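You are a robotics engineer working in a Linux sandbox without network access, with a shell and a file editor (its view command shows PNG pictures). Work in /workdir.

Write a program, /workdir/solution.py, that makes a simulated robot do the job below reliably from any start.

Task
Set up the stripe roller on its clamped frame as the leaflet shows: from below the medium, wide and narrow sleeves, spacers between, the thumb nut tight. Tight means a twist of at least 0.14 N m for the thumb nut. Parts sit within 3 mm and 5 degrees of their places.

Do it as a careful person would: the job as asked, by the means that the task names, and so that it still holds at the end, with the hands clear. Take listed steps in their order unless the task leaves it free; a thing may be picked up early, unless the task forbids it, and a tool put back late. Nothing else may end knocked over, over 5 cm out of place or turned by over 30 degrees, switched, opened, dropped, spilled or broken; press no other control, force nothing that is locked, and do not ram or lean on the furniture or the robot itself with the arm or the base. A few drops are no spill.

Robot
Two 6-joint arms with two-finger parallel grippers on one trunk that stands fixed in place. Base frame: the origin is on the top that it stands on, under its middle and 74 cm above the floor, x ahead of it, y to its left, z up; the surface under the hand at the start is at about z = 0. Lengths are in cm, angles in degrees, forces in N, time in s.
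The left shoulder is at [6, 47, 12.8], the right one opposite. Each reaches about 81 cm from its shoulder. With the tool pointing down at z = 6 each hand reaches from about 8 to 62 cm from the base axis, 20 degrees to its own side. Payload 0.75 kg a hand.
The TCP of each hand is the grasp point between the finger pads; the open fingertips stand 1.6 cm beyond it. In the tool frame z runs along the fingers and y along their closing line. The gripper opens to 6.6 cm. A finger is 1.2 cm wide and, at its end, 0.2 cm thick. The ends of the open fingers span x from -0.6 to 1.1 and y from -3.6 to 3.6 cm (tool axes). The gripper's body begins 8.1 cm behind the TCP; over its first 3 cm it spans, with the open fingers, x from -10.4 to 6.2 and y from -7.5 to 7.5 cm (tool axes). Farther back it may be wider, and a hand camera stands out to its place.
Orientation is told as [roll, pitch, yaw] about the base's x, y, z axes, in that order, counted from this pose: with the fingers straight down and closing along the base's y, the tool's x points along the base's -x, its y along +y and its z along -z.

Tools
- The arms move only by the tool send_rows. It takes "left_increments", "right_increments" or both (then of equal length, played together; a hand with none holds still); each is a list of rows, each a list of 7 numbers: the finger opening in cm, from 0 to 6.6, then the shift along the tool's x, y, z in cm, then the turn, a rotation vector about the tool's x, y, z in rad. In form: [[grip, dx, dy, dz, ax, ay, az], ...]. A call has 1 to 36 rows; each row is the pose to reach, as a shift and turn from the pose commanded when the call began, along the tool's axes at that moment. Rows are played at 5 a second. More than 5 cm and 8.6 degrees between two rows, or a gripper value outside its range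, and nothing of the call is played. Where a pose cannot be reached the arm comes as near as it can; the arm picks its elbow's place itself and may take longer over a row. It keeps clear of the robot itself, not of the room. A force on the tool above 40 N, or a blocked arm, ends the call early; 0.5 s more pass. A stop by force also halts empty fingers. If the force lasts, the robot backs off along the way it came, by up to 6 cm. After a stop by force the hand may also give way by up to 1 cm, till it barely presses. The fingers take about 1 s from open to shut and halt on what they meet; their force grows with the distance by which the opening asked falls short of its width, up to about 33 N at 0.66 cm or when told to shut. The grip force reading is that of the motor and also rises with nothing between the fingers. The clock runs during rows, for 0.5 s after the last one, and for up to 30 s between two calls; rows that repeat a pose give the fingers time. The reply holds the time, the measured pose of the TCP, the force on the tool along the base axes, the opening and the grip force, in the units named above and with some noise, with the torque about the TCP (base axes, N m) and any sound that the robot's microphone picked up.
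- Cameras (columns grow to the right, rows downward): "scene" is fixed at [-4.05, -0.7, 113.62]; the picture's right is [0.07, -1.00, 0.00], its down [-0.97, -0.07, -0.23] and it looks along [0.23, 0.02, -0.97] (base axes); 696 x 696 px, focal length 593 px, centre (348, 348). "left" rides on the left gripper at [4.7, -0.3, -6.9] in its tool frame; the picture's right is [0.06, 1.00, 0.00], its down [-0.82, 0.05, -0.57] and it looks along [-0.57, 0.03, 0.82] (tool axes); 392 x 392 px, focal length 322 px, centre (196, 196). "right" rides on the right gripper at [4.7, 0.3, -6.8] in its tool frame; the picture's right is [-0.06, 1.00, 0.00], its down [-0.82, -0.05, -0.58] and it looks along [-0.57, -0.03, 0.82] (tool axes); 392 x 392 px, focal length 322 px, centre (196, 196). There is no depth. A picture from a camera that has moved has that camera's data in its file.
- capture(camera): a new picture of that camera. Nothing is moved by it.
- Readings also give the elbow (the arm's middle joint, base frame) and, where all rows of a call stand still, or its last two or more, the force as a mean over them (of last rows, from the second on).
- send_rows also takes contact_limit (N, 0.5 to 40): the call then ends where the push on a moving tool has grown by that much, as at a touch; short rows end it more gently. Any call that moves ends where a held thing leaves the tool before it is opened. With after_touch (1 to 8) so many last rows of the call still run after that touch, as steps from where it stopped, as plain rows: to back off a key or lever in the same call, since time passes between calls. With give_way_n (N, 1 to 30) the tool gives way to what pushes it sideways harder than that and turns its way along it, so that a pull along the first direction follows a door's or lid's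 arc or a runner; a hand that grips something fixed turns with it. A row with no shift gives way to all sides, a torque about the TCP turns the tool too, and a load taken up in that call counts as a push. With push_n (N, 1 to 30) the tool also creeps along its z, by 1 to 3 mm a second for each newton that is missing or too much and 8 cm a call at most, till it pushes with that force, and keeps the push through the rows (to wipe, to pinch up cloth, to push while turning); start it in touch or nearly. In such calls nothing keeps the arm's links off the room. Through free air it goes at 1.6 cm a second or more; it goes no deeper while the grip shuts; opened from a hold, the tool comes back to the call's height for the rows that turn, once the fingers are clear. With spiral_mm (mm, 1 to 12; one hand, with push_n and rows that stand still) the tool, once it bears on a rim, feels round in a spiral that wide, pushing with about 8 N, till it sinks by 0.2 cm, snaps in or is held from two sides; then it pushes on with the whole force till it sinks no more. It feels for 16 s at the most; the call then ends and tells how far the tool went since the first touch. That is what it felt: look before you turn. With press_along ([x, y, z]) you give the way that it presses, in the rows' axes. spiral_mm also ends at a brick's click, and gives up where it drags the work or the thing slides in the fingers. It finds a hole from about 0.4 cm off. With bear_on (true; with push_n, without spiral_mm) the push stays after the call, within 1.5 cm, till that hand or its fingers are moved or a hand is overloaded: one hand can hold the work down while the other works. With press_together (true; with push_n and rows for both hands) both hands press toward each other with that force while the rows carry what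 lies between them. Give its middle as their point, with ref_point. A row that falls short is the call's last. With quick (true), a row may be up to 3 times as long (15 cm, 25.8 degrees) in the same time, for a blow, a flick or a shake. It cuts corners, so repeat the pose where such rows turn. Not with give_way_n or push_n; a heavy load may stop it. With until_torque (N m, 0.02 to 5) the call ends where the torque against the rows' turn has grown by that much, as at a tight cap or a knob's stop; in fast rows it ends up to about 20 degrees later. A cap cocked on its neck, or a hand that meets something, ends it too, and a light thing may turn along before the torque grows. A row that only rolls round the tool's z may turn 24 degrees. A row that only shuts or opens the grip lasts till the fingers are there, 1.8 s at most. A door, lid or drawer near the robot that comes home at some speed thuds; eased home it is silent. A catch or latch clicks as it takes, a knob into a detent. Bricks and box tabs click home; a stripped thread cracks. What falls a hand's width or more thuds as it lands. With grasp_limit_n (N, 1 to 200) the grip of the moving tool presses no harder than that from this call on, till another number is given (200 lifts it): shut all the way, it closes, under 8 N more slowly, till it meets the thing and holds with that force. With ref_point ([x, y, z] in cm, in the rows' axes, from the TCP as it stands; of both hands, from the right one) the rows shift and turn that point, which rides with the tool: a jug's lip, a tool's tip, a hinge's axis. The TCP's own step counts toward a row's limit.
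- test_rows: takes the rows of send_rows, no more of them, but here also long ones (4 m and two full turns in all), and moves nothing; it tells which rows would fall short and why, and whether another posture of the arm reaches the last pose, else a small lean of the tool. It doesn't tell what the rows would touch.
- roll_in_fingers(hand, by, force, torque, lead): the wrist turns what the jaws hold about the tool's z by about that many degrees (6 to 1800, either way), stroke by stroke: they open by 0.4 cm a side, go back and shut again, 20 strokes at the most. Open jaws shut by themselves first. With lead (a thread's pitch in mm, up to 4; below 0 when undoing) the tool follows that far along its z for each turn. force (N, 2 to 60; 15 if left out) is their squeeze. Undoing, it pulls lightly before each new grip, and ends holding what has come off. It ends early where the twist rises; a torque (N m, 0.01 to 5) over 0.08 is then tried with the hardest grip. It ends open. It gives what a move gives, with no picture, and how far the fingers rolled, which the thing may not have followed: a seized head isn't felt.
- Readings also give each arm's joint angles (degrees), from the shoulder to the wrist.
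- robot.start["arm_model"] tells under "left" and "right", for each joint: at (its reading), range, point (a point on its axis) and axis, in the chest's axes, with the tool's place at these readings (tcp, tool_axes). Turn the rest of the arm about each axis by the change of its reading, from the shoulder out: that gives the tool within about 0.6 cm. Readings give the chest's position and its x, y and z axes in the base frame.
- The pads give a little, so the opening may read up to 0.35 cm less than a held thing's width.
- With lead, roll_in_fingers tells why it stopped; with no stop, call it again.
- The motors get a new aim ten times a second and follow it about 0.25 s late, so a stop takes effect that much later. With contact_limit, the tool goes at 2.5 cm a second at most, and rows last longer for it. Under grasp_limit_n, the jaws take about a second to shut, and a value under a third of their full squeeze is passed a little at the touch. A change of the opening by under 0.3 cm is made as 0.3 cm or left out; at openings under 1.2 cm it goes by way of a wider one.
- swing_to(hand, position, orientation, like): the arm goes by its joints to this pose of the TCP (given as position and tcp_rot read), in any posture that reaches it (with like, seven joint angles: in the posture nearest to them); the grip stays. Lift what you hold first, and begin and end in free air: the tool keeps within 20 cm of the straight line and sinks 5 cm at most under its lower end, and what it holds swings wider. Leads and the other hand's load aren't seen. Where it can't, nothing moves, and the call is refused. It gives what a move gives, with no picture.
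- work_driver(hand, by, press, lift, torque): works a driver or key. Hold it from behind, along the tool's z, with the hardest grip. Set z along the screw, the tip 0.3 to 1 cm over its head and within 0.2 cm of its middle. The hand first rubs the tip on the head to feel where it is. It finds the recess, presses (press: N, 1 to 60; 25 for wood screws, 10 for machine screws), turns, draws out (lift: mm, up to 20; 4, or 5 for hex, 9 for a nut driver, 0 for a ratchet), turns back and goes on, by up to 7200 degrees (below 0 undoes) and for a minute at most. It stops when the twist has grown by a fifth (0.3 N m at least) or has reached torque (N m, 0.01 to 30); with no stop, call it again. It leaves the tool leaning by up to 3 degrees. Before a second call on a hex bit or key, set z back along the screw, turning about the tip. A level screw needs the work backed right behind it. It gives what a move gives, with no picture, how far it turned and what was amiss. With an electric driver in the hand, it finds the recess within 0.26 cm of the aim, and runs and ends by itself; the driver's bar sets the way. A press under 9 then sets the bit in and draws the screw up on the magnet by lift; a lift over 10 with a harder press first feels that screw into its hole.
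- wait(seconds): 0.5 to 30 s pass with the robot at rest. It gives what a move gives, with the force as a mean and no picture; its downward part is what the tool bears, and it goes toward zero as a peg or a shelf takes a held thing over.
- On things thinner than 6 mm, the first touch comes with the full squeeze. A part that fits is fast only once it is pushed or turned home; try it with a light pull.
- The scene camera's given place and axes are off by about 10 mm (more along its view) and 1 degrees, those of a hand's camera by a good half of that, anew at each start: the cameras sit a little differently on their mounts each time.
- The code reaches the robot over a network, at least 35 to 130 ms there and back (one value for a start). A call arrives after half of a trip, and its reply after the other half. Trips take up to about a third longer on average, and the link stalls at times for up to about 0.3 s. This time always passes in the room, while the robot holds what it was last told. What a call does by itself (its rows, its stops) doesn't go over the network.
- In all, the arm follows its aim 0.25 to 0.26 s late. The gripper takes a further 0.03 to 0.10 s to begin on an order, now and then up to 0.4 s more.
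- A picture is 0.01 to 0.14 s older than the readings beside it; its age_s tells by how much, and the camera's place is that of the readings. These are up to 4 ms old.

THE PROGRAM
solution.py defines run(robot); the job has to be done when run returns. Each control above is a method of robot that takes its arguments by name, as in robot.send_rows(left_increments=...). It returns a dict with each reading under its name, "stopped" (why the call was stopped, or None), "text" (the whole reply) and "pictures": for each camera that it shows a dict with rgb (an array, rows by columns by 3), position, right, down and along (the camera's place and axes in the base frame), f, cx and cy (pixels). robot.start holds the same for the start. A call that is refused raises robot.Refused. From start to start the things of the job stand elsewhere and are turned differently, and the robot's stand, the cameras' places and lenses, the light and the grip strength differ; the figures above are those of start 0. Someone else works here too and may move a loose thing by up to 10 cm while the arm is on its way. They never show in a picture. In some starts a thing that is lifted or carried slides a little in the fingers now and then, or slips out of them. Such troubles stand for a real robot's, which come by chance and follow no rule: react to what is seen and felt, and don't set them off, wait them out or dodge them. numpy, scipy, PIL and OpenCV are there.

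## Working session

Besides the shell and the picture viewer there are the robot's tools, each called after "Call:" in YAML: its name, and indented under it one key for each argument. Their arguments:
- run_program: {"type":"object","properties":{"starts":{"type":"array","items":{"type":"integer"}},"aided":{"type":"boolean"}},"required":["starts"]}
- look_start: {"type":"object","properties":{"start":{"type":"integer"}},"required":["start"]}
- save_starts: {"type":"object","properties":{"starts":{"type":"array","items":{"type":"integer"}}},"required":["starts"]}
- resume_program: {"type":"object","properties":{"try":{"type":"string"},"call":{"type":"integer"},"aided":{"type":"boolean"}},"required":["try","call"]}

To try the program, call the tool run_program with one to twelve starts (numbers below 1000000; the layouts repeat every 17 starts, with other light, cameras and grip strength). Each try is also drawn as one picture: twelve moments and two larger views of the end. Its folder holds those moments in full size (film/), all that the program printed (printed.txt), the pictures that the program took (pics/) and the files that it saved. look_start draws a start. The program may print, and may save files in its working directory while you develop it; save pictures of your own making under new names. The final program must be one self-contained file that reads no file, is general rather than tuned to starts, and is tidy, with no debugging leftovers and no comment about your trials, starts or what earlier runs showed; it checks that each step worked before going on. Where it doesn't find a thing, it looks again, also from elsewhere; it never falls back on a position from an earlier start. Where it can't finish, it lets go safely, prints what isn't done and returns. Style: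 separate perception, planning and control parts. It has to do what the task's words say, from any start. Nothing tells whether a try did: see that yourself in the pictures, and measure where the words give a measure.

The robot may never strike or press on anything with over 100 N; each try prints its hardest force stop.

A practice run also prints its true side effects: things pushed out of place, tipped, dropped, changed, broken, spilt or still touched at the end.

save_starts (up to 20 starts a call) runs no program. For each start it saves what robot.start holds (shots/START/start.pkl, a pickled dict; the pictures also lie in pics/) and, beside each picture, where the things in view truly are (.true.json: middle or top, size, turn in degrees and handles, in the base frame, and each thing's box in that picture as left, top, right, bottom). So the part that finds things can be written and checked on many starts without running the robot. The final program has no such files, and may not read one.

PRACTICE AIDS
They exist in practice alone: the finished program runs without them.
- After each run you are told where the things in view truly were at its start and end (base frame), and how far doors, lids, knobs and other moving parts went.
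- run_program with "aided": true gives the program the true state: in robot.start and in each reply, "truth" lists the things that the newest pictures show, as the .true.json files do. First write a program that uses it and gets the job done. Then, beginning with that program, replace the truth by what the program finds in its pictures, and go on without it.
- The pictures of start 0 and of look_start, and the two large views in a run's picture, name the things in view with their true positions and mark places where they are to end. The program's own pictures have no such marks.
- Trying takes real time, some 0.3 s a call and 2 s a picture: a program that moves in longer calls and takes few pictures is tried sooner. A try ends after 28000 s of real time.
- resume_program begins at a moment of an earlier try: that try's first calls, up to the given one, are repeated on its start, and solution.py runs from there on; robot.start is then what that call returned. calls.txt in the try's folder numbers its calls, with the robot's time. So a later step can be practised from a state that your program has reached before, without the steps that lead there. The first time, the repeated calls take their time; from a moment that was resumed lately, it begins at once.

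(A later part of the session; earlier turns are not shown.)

```bash
cd /workdir/dev; cat src/50_planning*
```

```text
# ======================================================================== planning: arm and room

class Trouble(Exception):
    """A step did not work out; the job may try it again."""


def gap_to_walls(points):
    return min((points[..., :2] - ROOM[0]).min(), (ROOM[1] - points[..., :2]).min())


class Linkage:
    """One arm's links. Its angles are swing, lift, elbow bend, forearm roll, wrist pitch and spin."""

    def __init__(self, model, chest):
        points = np.array([*model["point"], model["tcp"]]) + chest
        self.shoulder = points[1]
        self.upper, self.fore, self.hand = np.linalg.norm(np.diff(points[[1, 3, 5, 7]], axis=0), axis=1)
        self.inward = -np.sign(self.shoulder[1])

    def bearing(self, point):
        return np.arctan2(point[1] - self.shoulder[1], point[0] - self.shoulder[0])

    def wrist(self, tool):
        """Swing, level distance and rise from the shoulder to the wrist."""
        x, y, rise = tool.p - self.hand * tool.axis - self.shoulder
        return np.array([np.arctan2(y, x), np.hypot(x, y), rise])

    def with_wrist(self, swing, away, rise, axes):
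        return Pose(self.shoulder + away * heading(swing) + rise * UP + self.hand * axes[:, 2], axes)

    def angles(self, tool):
        swing, away, rise = self.wrist(tool)
        a, b = self.upper, self.fore
        bend = np.arccos(np.clip((away ** 2 + rise ** 2 - a * a - b * b) / (2 * a * b), -1, 1))
        lift = np.arctan2(rise, away) + np.arctan2(b * np.sin(bend), a + b * np.cos(bend))
        w = (about_z(swing) @ about_y(np.pi / 2 - lift + bend)).T @ tool.R
        return np.array([swing, lift, bend, np.arctan2(w[1, 2], w[0, 2]),
                         np.arccos(np.clip(w[2, 2], -1, 1)), np.arctan2(w[2, 1], -w[2, 0])])

    def chain(self, angles):
        """Each joint's axis and a point on it, and the tool's pose."""
        swing, lift, bend, roll, pitch, spin = angles
        upper = about_z(swing) @ about_y(np.pi / 2 - lift)
        fore = upper @ about_y(bend) @ about_z(roll)
        tool = fore @ about_y(pitch) @ about_z(spin)
        elbow = self.shoulder + self.upper * upper[:, 2]
        wrist = elbow + self.fore * fore[:, 2]
        return (np.array([UP, -upper[:, 1], upper[:, 1], fore[:, 2], fore[:, 1], tool[:, 2]]),
                np.array([self.shoulder, self.shoulder, elbow, wrist, wrist, wrist]),
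                Pose(wrist + self.hand * tool[:, 2], tool))

    def pose(self, angles):
        return self.chain(angles)[2]

    def ease(self, tool):
        """How far a pose is from the arm's limits, in about cm; below zero it is out of reach."""
        swing, away, rise = self.wrist(tool)
        _, lift, _, roll, pitch, spin = self.angles(tool) / DEG
        elbow_corner = self.shoulder + self.upper * np.cos((lift + 11.3) * DEG) * heading(swing)
        swing *= self.inward / DEG
        degrees = min(swing + 50, 140 - swing, lift - 11, 130 - lift, 150 - abs(roll),
                      pitch - 18, 121 - pitch, 165 - abs(spin))
        return min(self.upper + self.fore - 0.15 - np.hypot(away, rise), away - 12, degrees / 4,
                   gap_to_walls(elbow_corner) - 5.5)


def lattice(corners, step):
    """Points over a parallelogram, its sides included."""
    a, b = corners[1] - corners[0], corners[3] - corners[0]
    u, v = (np.linspace(0, 1, int(np.linalg.norm(side) / step) + 2) for side in (a, b))
    return (corners[0] + u[:, None, None] * a + v[:, None] * b).reshape(-1, 3)


def balls(points, radius=0.0):
    return np.column_stack([points, np.full(len(points), radius)])


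def box_balls(pose, box, step):
    corners = box_corners(*box)
    faces = ([1, 3, 7, 5], [0, 1, 3, 2], [4, 5, 7, 6], [0, 1, 5, 4], [2, 3, 7, 6], [0, 2, 6, 4])
    return balls(pose.place(np.unique(np.vstack([lattice(corners[f], step) for f in faces]).round(2), axis=0)))


def cylinder_balls(pose, radius, low, high):
    rim = [radius * heading(a) for a in np.linspace(0, 2 * np.pi, max(12, int(4 * radius)), endpoint=False)]
    return balls(pose.place(np.vstack([rim + h * UP for h in np.linspace(low, high, int(high - low) + 2)])))


def rod_balls(start, end, radius):
    return balls(np.linspace(start, end, int(2 * np.linalg.norm(end - start) / max(radius, 1)) + 2), radius)


def arm_balls(linkage, tool, width):
    _, (shoulder, _, elbow, wrist, *_), _ = linkage.chain(linkage.angles(tool))
    return np.vstack([box_balls(tool, box, 2.5) for box in (*HAND_BOXES, *finger_boxes(width))]
                     + [rod_balls(shoulder, elbow, 6), rod_balls(elbow, wrist, LINK_RADIUS)])


@lru_cache(maxsize=None)
def finger_boxes(width):
    cuts = (0, 0.8, 1.8, 3, 4.5, 6.5, 9.7)
    pieces = [np.vstack([finger_slice(side, width, back) for back in backs])
              for side in (-1, 1) for backs in zip(cuts, cuts[1:])]
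    return np.array([[np.maximum(piece.min(0), -3.0 - 9 * UP - [0, 9, 0]), piece.max(0)] for piece in pieces])


def gap_to_boxes(points, radii, boxes):
    if not len(points):
        return np.inf
    out = np.maximum(boxes[:, 0] - points[:, None], points[:, None] - boxes[:, 1])
    return (np.linalg.norm(np.maximum(out, 0), axis=2) + np.minimum(out.max(2), 0) - radii[:, None]).min()


def gap_to_segment(things, start, end):
    rest, along = things[:, :3] - start, unit(end - start)
    rest -= np.clip(rest @ along, 0, np.linalg.norm(end - start))[:, None] * along
    return (np.linalg.norm(rest, axis=1) - things[:, 3]).min()


@dataclass
class Room:
    """What is known to stand on the table."""
    frame: Pose = None
    leaflet: Pose = None
    loose: dict = field(default_factory=dict)     # part: pose
    fitted: list = field(default_factory=list)

    def shift(self, by):
        self.frame, self.leaflet = (pose and pose.shifted(by) for pose in (self.frame, self.leaflet))
        self.loose = {part: pose.shifted(by * [1, 1, 0]) for part, pose in self.loose.items()}

    def note_fitted(self, part):
        del self.loose[part]
        self.fitted.append(part)

    def is_at_rod(self, pose):
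        return pose.p[2] > WASHER_TOP - 1 and np.hypot(*(pose.p - self.frame.p)[:2]) < 3

    def hulls(self, boxes=(BOARD, POST, HANDLE)):
        """Corners of the things that hide or mimic loose parts in a picture."""
        hulls = [self.leaflet.place(leaflet_page())] if self.leaflet else []
        if self.frame:
            hulls += [self.frame.place(box_corners(*box)) for box in boxes]
            hulls += [part_hull(part, self.frame.shifted(part.seat * UP)) for part in self.fitted]
        return hulls

    def obstacles(self):
        """Balls (x, y, z, radius) over the surfaces of all things, by thing."""
        things = {part: cylinder_balls(pose, part.radius, 0, part.height) for part, pose in self.loose.items()}
        things["trunk"] = np.vstack([rod_balls(0 * UP, 70 * UP, 3.0), cylinder_balls(Pose(), *TRUNK_FOOT)])
        if self.leaflet:
            page = leaflet_page()
            back = page + [[LEAFLET_DEPTH, 0, 0], [LEAFLET_DEPTH, 0, 0], [0, 0, 0], [0, 0, 0]]
            things["leaflet"] = balls(self.leaflet.place(np.vstack([lattice(page, 2), lattice(back, 3)])), 1.0)
        if self.frame:
            things["frame"] = np.vstack([box_balls(self.frame, box, 1.2) for box in (BOARD, POST, HANDLE, *WIRES)])
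            things["roller"] = np.vstack(
                [rod_balls(self.frame.place(2 * UP), self.frame.place((ROD_TIP - ROD_RADIUS) * UP), ROD_RADIUS)]
                + [cylinder_balls(self.frame, part.radius, part.seat, part.seat + part.height) for part in self.fitted])
        return things


class Space:
    """How much room one arm has. The fingers and what they hold may touch the thing named `beside`."""

    def __init__(self, linkage, obstacles, width=OPEN, load=None, beside=None):
        foot = Pose(linkage.shoulder * [1, 1, 0])
        obstacles = dict(obstacles, foot=np.vstack([cylinder_balls(foot, *size) for size in FOOT_KEEP_OUT]))
        self.linkage = linkage
        self.balls = np.vstack(list(obstacles.values()))
        self.is_beside = np.concatenate([np.full(len(b), name == beside) for name, b in obstacles.items()])
        self.is_foot = np.concatenate([np.full(len(b), name == "foot") for name, b in obstacles.items()])
        self.fingers = finger_boxes(round(width, 1))
        self.load = load
        self.body = np.array(HAND_BOXES)
        self.corners = np.vstack([box_corners(*box) for box in HAND_BOXES])

    def gap(self, tool):
        """Least gap to anything; that of the hand's body counts less, as its place is less sure."""
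        points, radii = tool.local(self.balls[:, :3]), self.balls[:, 3]
        near = np.linalg.norm(points + 9 * UP, axis=1) < 19 + radii
        apart = near & ~self.is_beside
        corners = tool.place(self.corners)
        gaps = [gap_to_boxes(points[near], radii[near], self.body) - 0.4,
                gap_to_boxes(points[apart], radii[apart], self.fingers),
                corners[:, 2].min() - 0.4, gap_to_walls(corners)]
        if self.load:
            part, grip = self.load
            box = np.array([[[-part.radius, -part.radius, 0], [part.radius, part.radius, part.height]]])
            gaps.append(gap_to_boxes(grip.local(points[apart]), radii[apart], box))
        _, (_, _, elbow, wrist, *_), _ = self.linkage.chain(self.linkage.angles(tool))
        return min(*gaps, gap_to_segment(self.balls[~self.is_foot], elbow, wrist) - LINK_RADIUS)

    def merit(self, tools):
        """How good some poses are, by their room and reach; None if one will not do."""
        ease = min(self.linkage.ease(tool) for tool in tools)
        gap = min(self.gap(tool) for tool in tools) if ease > 0 else -1
        if gap < 0:
            return None
        return -1.5 * max(0, 1.5 - gap) ** 2 - 0.1 * max(0, 3 - gap) - 0.08 * max(0, 3 - ease) ** 2


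# ======================================================================== planning: ways and poses

STANDOFF = 10.0     # from where a hand first looks at what it is going to take
TILTS = {tilt: -0.0015 * (tilt - 28) ** 2 for tilt in (-40, -20, -12, 0, 12, 20, 28, 35, 42, 48, 60, 75, 90)}
LOOKOUTS = [np.array([x, y, 0.0]) for x, most in ((12, 27), (30, 45), (48, 45)) for y in range(-most, most + 1, 18)]


def steps_between(a, b, length, angle):
    return max(1, int(np.ceil(max(np.linalg.norm(b.p - a.p) / length,
                                  np.linalg.norm(turn_vector(b.R @ a.R.T)) / angle))))


def line(a, b, length=2.0, angle=5 * DEG):
    count = steps_between(a, b, length, angle)
    return [a.towards(b, (k + 1) / count) for k in range(count)]


def arc(linkage, a, b):
    """Poses from a to b that swing round the shoulder."""
    start, end = linkage.wrist(a), linkage.wrist(b)
    first, last = Pose(start, about_z(-start[0]) @ a.R), Pose(end, about_z(-end[0]) @ b.R)

    def at(share):
        own = first.towards(last, share)
        return linkage.with_wrist(*own.p, about_z(own.p[0]) @ own.R)

    count = sum(steps_between(at(s), at(s + 0.25), 2.8, 6 * DEG) for s in np.arange(4) / 4)
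    return [at((k + 1) / count) for k in range(count)]


def route(space, start, goal):
    """The best way from start to goal: straight; up, round the shoulder and down; or by a detour."""
    linkage = space.linkage

    def raised(tool, level, pull):
        swing, away, rise = linkage.wrist(tool)
        higher = rise + max(0, level - tool.p[2])
        most = np.sqrt(max((linkage.upper + linkage.fore - 1.5) ** 2 - higher ** 2, 0))
        away = min(away, most) if higher > rise else away
        return [linkage.with_wrist(swing, r, higher, tool.R) for r in (away, max(away - pull, min(away, 20)))]

    def ways():
        yield line(start, goal)
        for pull, level in product((0, 10, 22), (0, 18, 24, 30, 36)):
            (a, b), (d, c) = raised(start, level, pull), raised(goal, level, pull)
            yield line(start, a) + line(a, b) + arc(linkage, b, c) + line(c, d) + line(d, goal)
        dice = np.random.default_rng(0)
        for count in range(300):
            if lowest < 12 + count / 2:
                return
            a, c = (backed(tool, dice.uniform(0, 8)).shifted(dice.uniform(0, 16) * dice.random() * UP)
                    for tool in (start, goal))
            direct = arc(linkage, a, c)
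            b = direct[dice.integers(len(direct))].shifted([*dice.normal(0, 6, 2), dice.uniform(0, 10)])
            yield line(start, a) + arc(linkage, a, b) + arc(linkage, b, c) + line(c, goal)

    if space.gap(goal) < -0.8 or linkage.ease(goal) < -0.8:
        raise Trouble("the arm has no room where it has to go")
    ends = min(space.gap(start), space.gap(goal))
    least_ease = min(0, linkage.ease(start), linkage.ease(goal)) - 0.1
    best, lowest = None, np.inf
    for way in ways():
        cost = 0.15 * len(way)
        for tool in way:
            if cost >= lowest:
                break
            gap = space.gap(tool)
            blocked = gap < min(ends, 0.3) - 0.3 or linkage.ease(tool) < least_ease
            cost += np.inf if blocked else max(0, 3 - gap) ** 2 + 20 * max(0, 1 - gap) ** 2
        if cost < lowest:
            best, lowest = way, cost
    if best is None:
        raise Trouble("there is no free way for the arm")
    return best


def parked(linkage):
    return linkage.with_wrist(0, 28, 32, tool_axes(0, 20 * DEG))


def grasp(part, pose, azimuth, tilt):
    """The tool's pose that pinches a part; both angles count as if it stood. The nut is taken on the wrist's axis."""
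    axes = tool_axes(azimuth, tilt)
    tip = FINGERTIP * UP if part is NUT and abs(tilt) < 11 * DEG else FINGERTIP
    return pose @ Pose(part.grip_height * UP - axes @ tip, axes)


def backed(tool, distance):
    return tool.shifted(-distance * tool.axis)


def aimed(mount, point, azimuth, tilt, distance):
    """The tool's pose that has its camera look at a point from a distance."""
    axes = tool_axes(azimuth, tilt)
    return Pose(point - axes @ mount.place(distance * UP), axes)


def best_of(options, judge):
    """The (merit, choice) of the best among (bonus, option) pairs, or None.

    The judge gives an option's (merit, choice), where merit is 0 at best, or None if it will not do.
    """
    best = None
    for bonus, option in sorted(options, key=lambda pair: -pair[0]):
        if best and best[0] >= bonus - 0.03:
            break
        verdict = judge(option)
        if verdict and verdict[0] is not None and (not best or verdict[0] + bonus > best[0]):
            best = verdict[0] + bonus, verdict[1]
    return best


def azimuths(linkage, point, most):
    """Directions for the hand at a point, with a bonus for those in line with the arm."""
    return [(-0.35 * aside ** 2, linkage.bearing(point) + aside) for aside in np.arange(-most, most + 1, 10) * DEG]


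def squared_up(part, pose, linkages):
    """A found pose, made upright if it is nearly so. A part that is the same either way up gets
    that end for its top which is higher or, if it lies, nearer to an arm."""
    middle = pose.place(part.height / 2 * UP)
    to_arm = min((linkage.shoulder - middle for linkage in linkages), key=np.linalg.norm)
    axis = -pose.axis if part.is_reversible and pose.axis @ (UP + 0.3 * unit(to_arm * [1, 1, 0])) < 0 else pose.axis
    if angle_between(axis, UP) > 8 * DEG:
        return Pose(middle - part.height / 2 * axis, turn_onto(UP, axis))
    foot = middle - part.height / 2 * UP
    return Pose(foot * [1, 1, foot[2] > BOARD[1][2] / 2])


def plan_pick(linkage, obstacles, part, pose, tilt, shunned=()):
    """Merit and azimuth of the best way to take a part from a pose, or to put it there."""
    space = Space(linkage, obstacles, part.opening, beside=part)

    def judge(azimuth):
        tool = grasp(part, pose, azimuth, tilt)
        slant = abs(tool.R[2, 1])
        if tool.place(FINGERTIP)[2] - slant * part.opening / 2 < 0.3:
            return None
        merit = space.merit([backed(tool, d) for d in (0, 2, 5, STANDOFF)] + [tool.shifted(h * UP) for h in (3, 8)])
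        return None if merit is None else (merit - 4 * slant, azimuth)

    def malus(azimuth):
        return sum(angle_between(heading(azimuth), heading(other)) < 25 * DEG for other in shunned)

    return best_of([(bonus - malus(azimuth), azimuth) for bonus, azimuth in azimuths(linkage, pose.p, 170)], judge)


def lowest_release(space, seat, tool_at):
    """The lowest height over its seat down to which the hand can follow a part along the rod."""
    for height in np.arange(seat, ROD_TIP, 0.5)[::-1]:
        tool = tool_at(height)
        if space.linkage.ease(tool) < 0 or min(space.gap(tool), space.gap(backed(tool, 3))) < 0.6:
            return height + 0.5
    return seat


def plan_fitting(linkage, obstacles, part, frame, tilt):
    """Merit and azimuth of the best way to put a part on the rod."""
    space = Space(linkage, obstacles, part.release, beside="roller")

    def judge(azimuth):
        def tool_at(height):
            return grasp(part, Pose(frame.place(height * UP)), azimuth, tilt)

        merit = space.merit([tool_at(ROD_TIP + (0.5 if part is NUT else 1.5)), tool_at(part.entry)])
        if merit is None or part is NUT and linkage.ease(tool_at(ROD_TIP + 0.5)) < 1.9:
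            return None
        fall = lowest_release(space, part.seat, tool_at) - part.seat
        return (merit - 0.2 * fall, azimuth) if fall <= max(0, part.entry - part.seat - 4) else None

    return best_of(azimuths(linkage, frame.p, 60), judge)


def plan_watch(linkage, mount, obstacles, point, other_azimuth=None, nearest=18, best_tilt=42 * DEG):
    """A pose from which a hand's camera sees a point from the side, if asked across another view."""
    space = Space(linkage, obstacles)
    screens = np.vstack([thing for name, thing in obstacles.items() if name not in ("roller", "other")])
    screens = screens[np.linalg.norm((screens[:, :3] - point)[:, :2], axis=1) > 4]

    def judge(tool):
        merit = space.merit([tool])
        sight = gap_to_segment(screens, point, tool.place(mount.p))
        return None if merit is None else (merit - 0.3 * np.clip(3 - sight, 0, 3) ** 2, tool)

    options = [(bonus - 0.08 * distance - 3 * (tilt - best_tilt) ** 2
                + (0 if other_azimuth is None else 1.5 * abs(np.sin(azimuth - other_azimuth))),
                aimed(mount, point, azimuth, tilt, distance))
               for (bonus, azimuth), tilt, distance
               in product(azimuths(linkage, point, 50), np.array([-10, 10, 22, 32, 42, 50]) * DEG,
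                          nearest + np.array([0, 3, 7]))]
    best = best_of(options, judge)
    if not best:
        raise Trouble("there is no place to watch the rod from")
    return best[1]


@dataclass
class Plan:
    """Which hand takes a part and how it stands at both ends; the second is the rod, or a place on the table."""
    side: str
    tilt: float
    pick_azimuth: float
    put_azimuth: float
    place: np.ndarray = None


def leans(sides, tilts, failed):
    """Hands and tilts, with each tilt's bonus and a malus for what plans that failed had."""
    return [(bonus - sum(0.4 + 0.6 * (plan.tilt == tilt * DEG) for plan in failed if plan.side == side),
             (side, tilt * DEG)) for side in sides for tilt, bonus in tilts.items()]


def tilts_for(part):
    """Tilts in degrees for putting a part on the rod, with a bonus for the handiest.

    The wrist turns the nut, and has to be near upright for it.
    """
    if part is NUT:
        return {tilt: -0.5 * tilt for tilt in range(11)}
    return {tilt: bonus for tilt, bonus in TILTS.items() if -20 <= tilt <= 42}


def best_fitting(arms, room, part, failed):
    """Merit and plan of the best way to put a part on the rod, wherever it comes from."""
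    others = {name: thing for name, thing in room.obstacles().items() if name is not part}

    def judge(option):
        side, tilt = option
        put = plan_fitting(arms[side].linkage, others, part, arms[side].frame, tilt)
        return put and (put[0], Plan(side, tilt, put[1], put[1]))

    best = best_of(leans(arms, tilts_for(part), failed), judge)
    if not best:
        raise Trouble(f"no hand can put the {part.name} on the rod")
    return best


def plan_part(arms, room, part, failed, choosy):
    """The plan that takes a part straight to the rod; None if there is none or, when choosy, no good one."""
    obstacles = room.obstacles()
    others = {name: thing for name, thing in obstacles.items() if name is not part}

    def judge(option):
        side, tilt = option
        linkage = arms[side].linkage
        put = plan_fitting(linkage, others, part, arms[side].frame, tilt)
        pick = put and plan_pick(linkage, obstacles, part, room.loose[part], tilt, [plan.pick_azimuth for plan in failed])
        return pick and (pick[0] + put[0], Plan(side, tilt, pick[1], put[1]))

    best = best_of(leans(arms, tilts_for(part), failed), judge)
    ideal = choosy and part is NUT and best_fitting(arms, room, part, failed)
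    return best[1] if best and not (ideal and best[0] < ideal[0] - 1.5) else None


def free_spots(obstacles):
    """Places on the table, with a bonus for the roomy ones."""
    things = np.vstack(list(obstacles.values()))
    spots = [np.array([x, y, 0.0]) for x, y in product(range(10, 46, 4), range(-28, 29, 4))]
    return [(0.2 * min(10, np.linalg.norm((things[:, :3] - spot)[:, :2], axis=1).min()) - 0.02 * abs(spot[1]), spot)
            for spot in spots]


def plan_setting_down(linkage, obstacles, part, holding):
    """Place and azimuth at which a hand can stand its part on the table; `holding` gives its pose for them."""
    space = Space(linkage, obstacles, part.opening)

    def judge(option):
        tool = holding(*option)
        return space.merit([tool, tool.shifted(5 * UP), backed(tool, 7)]), option

    best = best_of([(roomy + bonus, (spot, azimuth)) for roomy, spot in free_spots(obstacles)
                    for bonus, azimuth in azimuths(linkage, spot, 30)[::3]], judge)
    if not best:
        raise Trouble(f"there is no place to set the {part.name} down")
    return best[1]


def plan_relay(arms, room, part, failed):
    """The plan that sets a part down where it can be taken to the rod from."""
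    obstacles = room.obstacles()
    others = {name: thing for name, thing in obstacles.items() if name is not part}
    taker = best_fitting(arms, room, part, failed)[1]
    spots = free_spots(others)

    def judge(option):
        side, tilt = option
        linkage = arms[side].linkage
        pick = plan_pick(linkage, obstacles, part, room.loose[part], tilt, [plan.pick_azimuth for plan in failed])

        def judge_spot(spot):
            take = plan_pick(arms[taker.side].linkage, others, part, Pose(spot), taker.tilt)
            put = take and plan_pick(linkage, others, part, Pose(spot), tilt)
            return put and (take[0] + put[0], Plan(side, tilt, pick[1], put[1], spot))

        best = pick and best_of(spots, judge_spot)
        return best and (pick[0] + best[0] - 2, best[1])

    best = best_of(leans(arms, TILTS, failed), judge)
    if not best:
        raise Trouble(f"no hand can take the {part.name} from where it is")
    return best[1]
```

```bash
cd /workdir/dev; sed -n 1,300p src/70_job*
```

```text
# ======================================================================== control: the job

STROKE = 165 * DEG      # the wrist turns the nut from this far one way to as far the other way
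NUT_CLEAR = 4.6         # the opening at which the fingers pass round the nut
HARDEST = 200           # the grasp limit that is none
SEATED = 0.6            # a part that misses its seat stands higher than that
ATTEMPTS = 6
TIGHT = 0.22            # N m over the free running twist; 0.14 are asked for


def fused(offsets):
    """The weighted mean of (offset, covariance) pairs, and its spread in the worst level direction."""
    weights = [np.linalg.inv(covariance) for _, covariance in offsets]
    covariance = np.linalg.inv(sum(weights))
    mean = covariance @ sum(w @ offset for w, (offset, _) in zip(weights, offsets))
    return mean, float(np.sqrt(np.linalg.eigvalsh(covariance[:2, :2]).max()))


def fit_target(view, roller, fitted, part, height, held):
    """From a fit of the whole roller, a closer one of the rod or the tube that a part has to go over."""
    screens = [(part_shape(part), held)]
    if part is ORANGE_CAP:
        shape, guess = Shape([(ROD_SECTION, None)]), Guess(roller.pose, (0.2, 0.2, 0.05), 0.1 * DEG, pivot=height * UP)
        screens.append((stack_shape(fitted), roller.pose))
    elif part is NUT:
        shape = Shape([(ROD_SECTION, None)] + stack_shape(fitted[-2:]).bodies)
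        guess = Guess(roller.pose, 0.2, 0.3 * DEG, pivot=height * UP)
        screens.append((stack_shape(fitted[:-2]), roller.pose))
    elif part.entry == TUBE_TOP:
        shape, guess = stack_shape(fitted[1:]), Guess(roller.pose, (0.2, 0.2, 0.05), 1 * DEG, pivot=height * UP)
    else:
        return roller
    fit = fit_shape(view, shape, guess, screens)
    if not fit or fit.support < 0.4:
        return replace(roller, covariance=roller.covariance + np.diag([0.2, 0.2, 0, 0, 0, 0]) ** 2)
    if part is ORANGE_CAP:
        fit.covariance[3:, 3:] += (1 * DEG) ** 2 * np.eye(3)
    return fit


def offset_between(view, held, roller, height):
    """Shift and turn that bring the held part upright onto the roller's axis at a height, with covariance."""
    goal = roller.pose.place(height * UP)
    offset = np.concatenate([goal - held.pose.p, np.cross(held.pose.axis, roller.pose.axis)])
    covariance = 2 * (held.covariance_at(held.pose.p) + roller.covariance_at(goal))
    distance = np.linalg.norm(goal - view.pose.p)
    depth = np.outer(*[unit((goal - view.pose.p) * [1, 1, 0.5])] * 2)
    covariance[:3, :3] += (0.035 * distance) ** 2 * depth + np.diag([0.02, 0.02, 0.05]) ** 2
    covariance[3:, 3:] += (0.3 * DEG) ** 2 * np.eye(3) + (1.2 * DEG) ** 2 * (np.eye(3) - depth)
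    return offset, covariance


class Job:
    def __init__(self, robot):
        self.link = Link(robot)
        self.arms = {side: Arm(self.link, side) for side in ("left", "right")}
        self.room = Room()
        self.scene_error = np.zeros(3)

    def other(self, arm):
        return self.arms["left" if arm.side == "right" else "right"]

    # ---- getting about

    def obstacles(self, arm):
        other = self.other(arm)
        return dict(self.room.obstacles(), other=arm_balls(other.linkage, other.tool, OPEN) + [0, 0, 0, 1.5])

    def travel(self, arm, goal, beside=None):
        space = Space(arm.linkage, self.obstacles(arm), arm.width, arm.load, beside)
        arm.move(route(space, arm.tool, goal))

    def park(self, *arms):
        for arm in arms or self.arms.values():
            if np.linalg.norm(arm.tool.p - parked(arm.linkage).p) > 3:
                self.travel(arm, parked(arm.linkage))

    # ---- finding things

    def without_robot(self, view):
        hulls = [cylinder_hull(Pose(), *TRUNK_FOOT)]
        for arm in self.arms.values():
            hulls += [cylinder_hull(Pose(arm.linkage.shoulder * [1, 1, 0]), *size) for size in ARM_FOOT]
        return view.without(hulls)

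    def survey(self):
        """Bring the room up to date from the scene camera; gives the parts that it sees standing."""
        picture = self.link.picture("scene")
        view = self.without_robot(View(picture, camera_pose(picture).shifted(-self.scene_error)))
        room, seen = self.room, {}
        room.leaflet = room.leaflet or find_leaflet(view)
        room.frame = room.frame or find_frame(view.without(room.hulls()))
        view = view.without(room.hulls(), 0)
        for part, pose in room.loose.items():
            fit = stands(pose) and fit_standing(view, part, pose.p, 0.6)
            if fit:
                seen[part] = fit
                view = view.without([part_hull(part, fit.pose)], 1)
        seen |= find_parts(view, [part for part in LEAFLET_ORDER if part not in [*seen, *room.fitted]])
        room.loose |= {part: Pose(fit.pose.p * [1, 1, 0]) for part, fit in seen.items()}
        return list(seen)

    def looks_over_table(self, near):
        """Views of the hands' cameras down on all of the table, beginning with some places."""
        grid = sorted(LOOKOUTS, key=lambda spot: min((np.linalg.norm(spot - place) for place in near), default=0))
        for spot in near + grid:
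            arm = self.arms["left" if spot[1] > 0 else "right"]
            self.park(self.other(arm))
            with suppress(Trouble):
                self.travel(arm, plan_watch(arm.linkage, arm.mount, self.obstacles(arm), spot, nearest=34, best_tilt=-0.3))
                yield self.without_robot(arm.look())

    def face_roller(self, arm, tilt=25 * DEG):
        self.travel(arm, plan_watch(arm.linkage, arm.mount, self.obstacles(arm), self.room.frame.place(11 * UP),
                                    nearest=28, best_tilt=tilt))

    def sight_frame(self, arm, view, spread, screens=()):
        """Find the roller in a hand's view, and note where it is for this arm."""
        guess = Guess(arm.frame or self.room.frame, (spread, spread, 0.6), arm.tilt_doubt, 2.5 * DEG, 12 * UP)
        fit = fit_shape(view, roller_shape(self.room.fitted), guess, screens)
        if not fit or fit.support < 0.45:
            raise Trouble(f"the {arm.side} hand's camera does not find the frame")
        arm.frame = upright(arm.learn(fit, 12, self.room.frame), 12)
        return fit.pose

    def sight_on_rod(self, arm, part):
        """Where a part is on the rod, by a hand's camera; None if it is not seen there."""
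        view = arm.look()
        frame = self.sight_frame(arm, view, 0.6, [(part_shape(part), arm.frame.shifted(part.seat * UP))])
        fit = find_on_rod(view, part, roller_shape(self.room.fitted), frame)
        return fit and self.room.frame @ frame.inverse() @ fit.pose

    def get_ready(self, attempt):
        """Find the things with the arms out of the way, and bring the three cameras to agree."""
        self.survey()
        self.park()
        self.room = room = Room()
        self.survey()
        if not room.frame:
            room.frame = next(filter(None, map(find_frame, self.looks_over_table([]))), None)
        if not room.frame:
            raise Trouble("the frame is not to be seen")
        for arm in self.arms.values():
            arm.frame = None
            arm.set_grip(OPEN)
            is_sure = arm.find_mount()
            self.face_roller(arm, (25, 10, 40)[attempt % 3] * DEG)
            if not is_sure:
                arm.find_mount()
            self.sight_frame(arm, arm.look(), 1.8)
        error = room.frame.p - np.mean([arm.frame.p for arm in self.arms.values()], 0)
        self.scene_error = room.frame.p * UP + error * [1, 1, 0]
        room.shift(-self.scene_error)

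    def search_rod(self, part):
        """Where a part is on the rod, by the hand that sees it lower; None if neither does."""
        found = []
        for arm in self.arms.values():
            with suppress(Trouble):
                self.face_roller(arm)
                found.append(self.sight_on_rod(arm, part))
        return min(filter(None, found), key=lambda pose: pose.p[2], default=None)

    def search_table(self, part, near):
        """Where and how a part rests, by the hands' cameras; None if they do not find it."""
        room, fits = self.room, []
        known = room.hulls((POST, HANDLE, *WIRES)) + [part_hull(p, pose) for p, pose in room.loose.items() if p is not part]
        for view in self.looks_over_table(near):
            fits += filter(None, [find_stray(view.without(known), part, room.frame)])
            if fits and fits[-1].support > 0.7 and fits[-1].seen > 0.85:
                return fits[-1].pose
        return max(fits, key=lambda fit: fit.support * fit.seen).pose if fits else None

    def locate(self, part, is_doubtful):
        """Find a part by the scene camera and, where that fails or may mislead, by the hands' cameras."""
        room, last = self.room, self.room.loose.get(part)
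        self.park()
        if part in self.survey() and not is_doubtful and (not last or stands(last)):
            return room.loose[part]
        near = [pose.p * [1, 1, 0] for pose in dict.fromkeys([room.loose.get(part), last]) if pose]
        pose = self.search_rod(part) or self.search_table(part, near)
        self.park()
        if not pose:
            raise Trouble(f"the {part.name} is not to be seen")
        room.loose[part] = squared_up(part, pose, [arm.linkage for arm in self.arms.values()])
        return room.loose[part]

    # ---- taking a part

    def check_identity(self, part, view, guess, score):
        """Make sure from close by that a sleeve is not one of the others."""
        loose = self.room.loose
        for other in [other for other in loose if other is not part and other.colour == part.colour]:
            fit = fit_shape(view, part_shape(other), guess)
            if fit and fit.support > 0.6 and fit.score > score + 0.08:
                loose[part], loose[other] = loose[other], loose[part]
                raise Trouble(f"what was taken for the {part.name} is the {other.name}")

    def sight_part(self, arm, part, pose, spread):
        """Where a part is, by the hand's camera. One that stands on the table also shows how the arm is off."""
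        view, known = arm.look(), self.room.loose[part]
        pivot, tilt = part.grip_height * UP, arm.tilt_doubt + (0 if stands(known) else 3 * DEG)
        guess = Guess(Pose(pose.place(pivot) - known.R @ pivot, known.R),
                      (spread, spread, min(spread, 0.6 if stands(known) else 1.3)), tilt, pivot=pivot)
        fit = fit_shape(view, part_shape(part), guess, [(roller_shape(self.room.fitted), arm.frame)])
        if spread > 1:
            self.check_identity(part, view, guess, fit.score if fit else 0)
        if not is_clear(fit):
            raise Trouble(f"the {part.name} is not where it was")
        if not stands(known):
            return upright(fit.pose, part.grip_height) if is_upright(known) else fit.pose
        pose = Pose(upright(arm.learn(fit, part.grip_height), part.grip_height).p)
        self.room.loose[part] = Pose(pose.p * [1, 1, 0])
        return pose

    def sight_load(self, arm, view):
        """Fit the held part in its own hand's view."""
        part, _ = arm.load
        fits = [fit_shape(view, part_shape(part), Guess(arm.held, 0.3, 3 * DEG, pivot=part.grip_height * UP))]
        if not fits[0] or fits[0].support < 0.8:
            guess = Guess(arm.held, (0.5, 0.5, 0.7), 7 * DEG, pivot=part.grip_height * UP)
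            fits.append(fit_shape(view, part_shape(part), guess, count=8, budget=100000))
        fit = max(filter(None, fits), key=lambda fit: fit.score + 0.08 * (fit is fits[0]), default=None)
        if not is_clear(fit):
            raise Trouble(f"the {part.name} does not sit in the fingers as it should")
        arm.load = part, arm.tool.inverse() @ fit.pose
        return fit

    def pick(self, arm, part, azimuth, tilt):
        pose = self.room.loose[part]
        arm.grip = part.opening
        self.travel(arm, backed(grasp(part, pose, azimuth, tilt), STANDOFF))
        pose = self.sight_part(arm, part, pose, 1.3)
        arm.settle(backed(grasp(part, pose, azimuth, tilt), 3.5), 0.3, 0.5)
        pose = self.sight_part(arm, part, pose, 0.4)
        arm.settle(grasp(part, pose, azimuth, tilt), 0.15, 0.2)
        pose = self.sight_part(arm, part, pose, 0.2)
        goal = grasp(part, pose, azimuth, tilt)
        if np.linalg.norm(goal.p - arm.tool.p) > 0.18:
            arm.settle(goal, 0.12, 0.15)
        in_hand = arm.tool.inverse() @ pose
        arm.set_grip(0.0, grasp_limit_n=HARDEST)
        if not arm.grips(part):
            raise Trouble(f"the fingers did not close on the {part.name}")
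        arm.load = part, in_hand
        del self.room.loose[part]
        self.lift(arm)
        self.sight_load(arm, arm.look())

    def lift(self, arm):
        """Lift the held part straight up, off the table or off the rod."""
        rise = max(0.5, ROD_TIP + 1.5 - arm.held.p[2]) if self.room.is_at_rod(arm.held) else 3
        goal = arm.tool.shifted(rise * UP)
        arm.move(line(arm.tool, goal, 0.8))
        if arm.miss(goal)[2] < -max(1.3, 0.2 * rise) and arm.reading("force")[2] < -PRESSING:
            raise Trouble(f"the {arm.load[0].name} does not come up")

    def put_down(self, arm, place, azimuth):
        part = arm.load[0]
        self.travel(arm, arm.holding(place, azimuth).shifted(5 * UP))
        with suppress(Trouble):
            self.sight_load(arm, arm.look())
        arm.lower(arm.settle(arm.holding(place, azimuth).shifted(1.2 * UP), 0.3, 0.3), 1.7, 0.3)
        self.let_go(arm)
        self.room.loose[part] = Pose(place)

    def let_go(self, arm):
        part = arm.load[0]
        self.room.loose[part] = arm.held
        arm.set_grip(part.release)
        arm.load = None
        arm.move(line(arm.tool, backed(arm.tool, 7), 1.2))

    # ---- putting a part on the rod

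    def watch(self, arm, azimuth, height, across):
        """Set the other hand's camera on the roller, clear of where this arm is going to work."""
        part, watcher, frame = arm.load[0], self.other(arm), self.room.frame
        tools = [arm.holding(frame.place(h * UP), azimuth) for h in (height + 4, height, part.seat)]
        if part is NUT:
            tools += [tools[1] @ Pose(R=about_z(angle)) for angle in np.arange(1, 8) * 45 * DEG]
        sweep = np.vstack([arm_balls(arm.linkage, tool, OPEN) for tool in tools])
        obstacles = dict(self.room.obstacles(), other=sweep + [0, 0, 0, 1.5])
        point = frame.place((max(height, 8) - 0.5) * UP)
        self.travel(watcher, plan_watch(watcher.linkage, watcher.mount, obstacles, point, across))

    def offset_by_watcher(self, arm, height, spread):
        """The held part's offset by the other hand's camera, in a list that is empty if it does not see enough."""
        part, watcher = arm.load[0], self.other(arm)
        shape, roller = part_shape(part), roller_shape(self.room.fitted)
        pivot = min(height, ROD_TIP) * UP
        view = watcher.look()
        across = Pose(watcher.frame.p - arm.frame.p)
        guess = Guess(watcher.frame, spread, watcher.tilt_doubt, 1.5 * DEG, pivot)
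        stack = fit_shape(view.without(finger_hulls(across @ arm.tool, arm.width), 6), roller, guess,
                          [(shape, across @ arm.held)])
        if not stack or stack.support < 0.45:
            return []
        across = Pose(stack.pivot - arm.frame.place(pivot))
        view = view.without(finger_hulls(across @ arm.tool, arm.width), 4)
```

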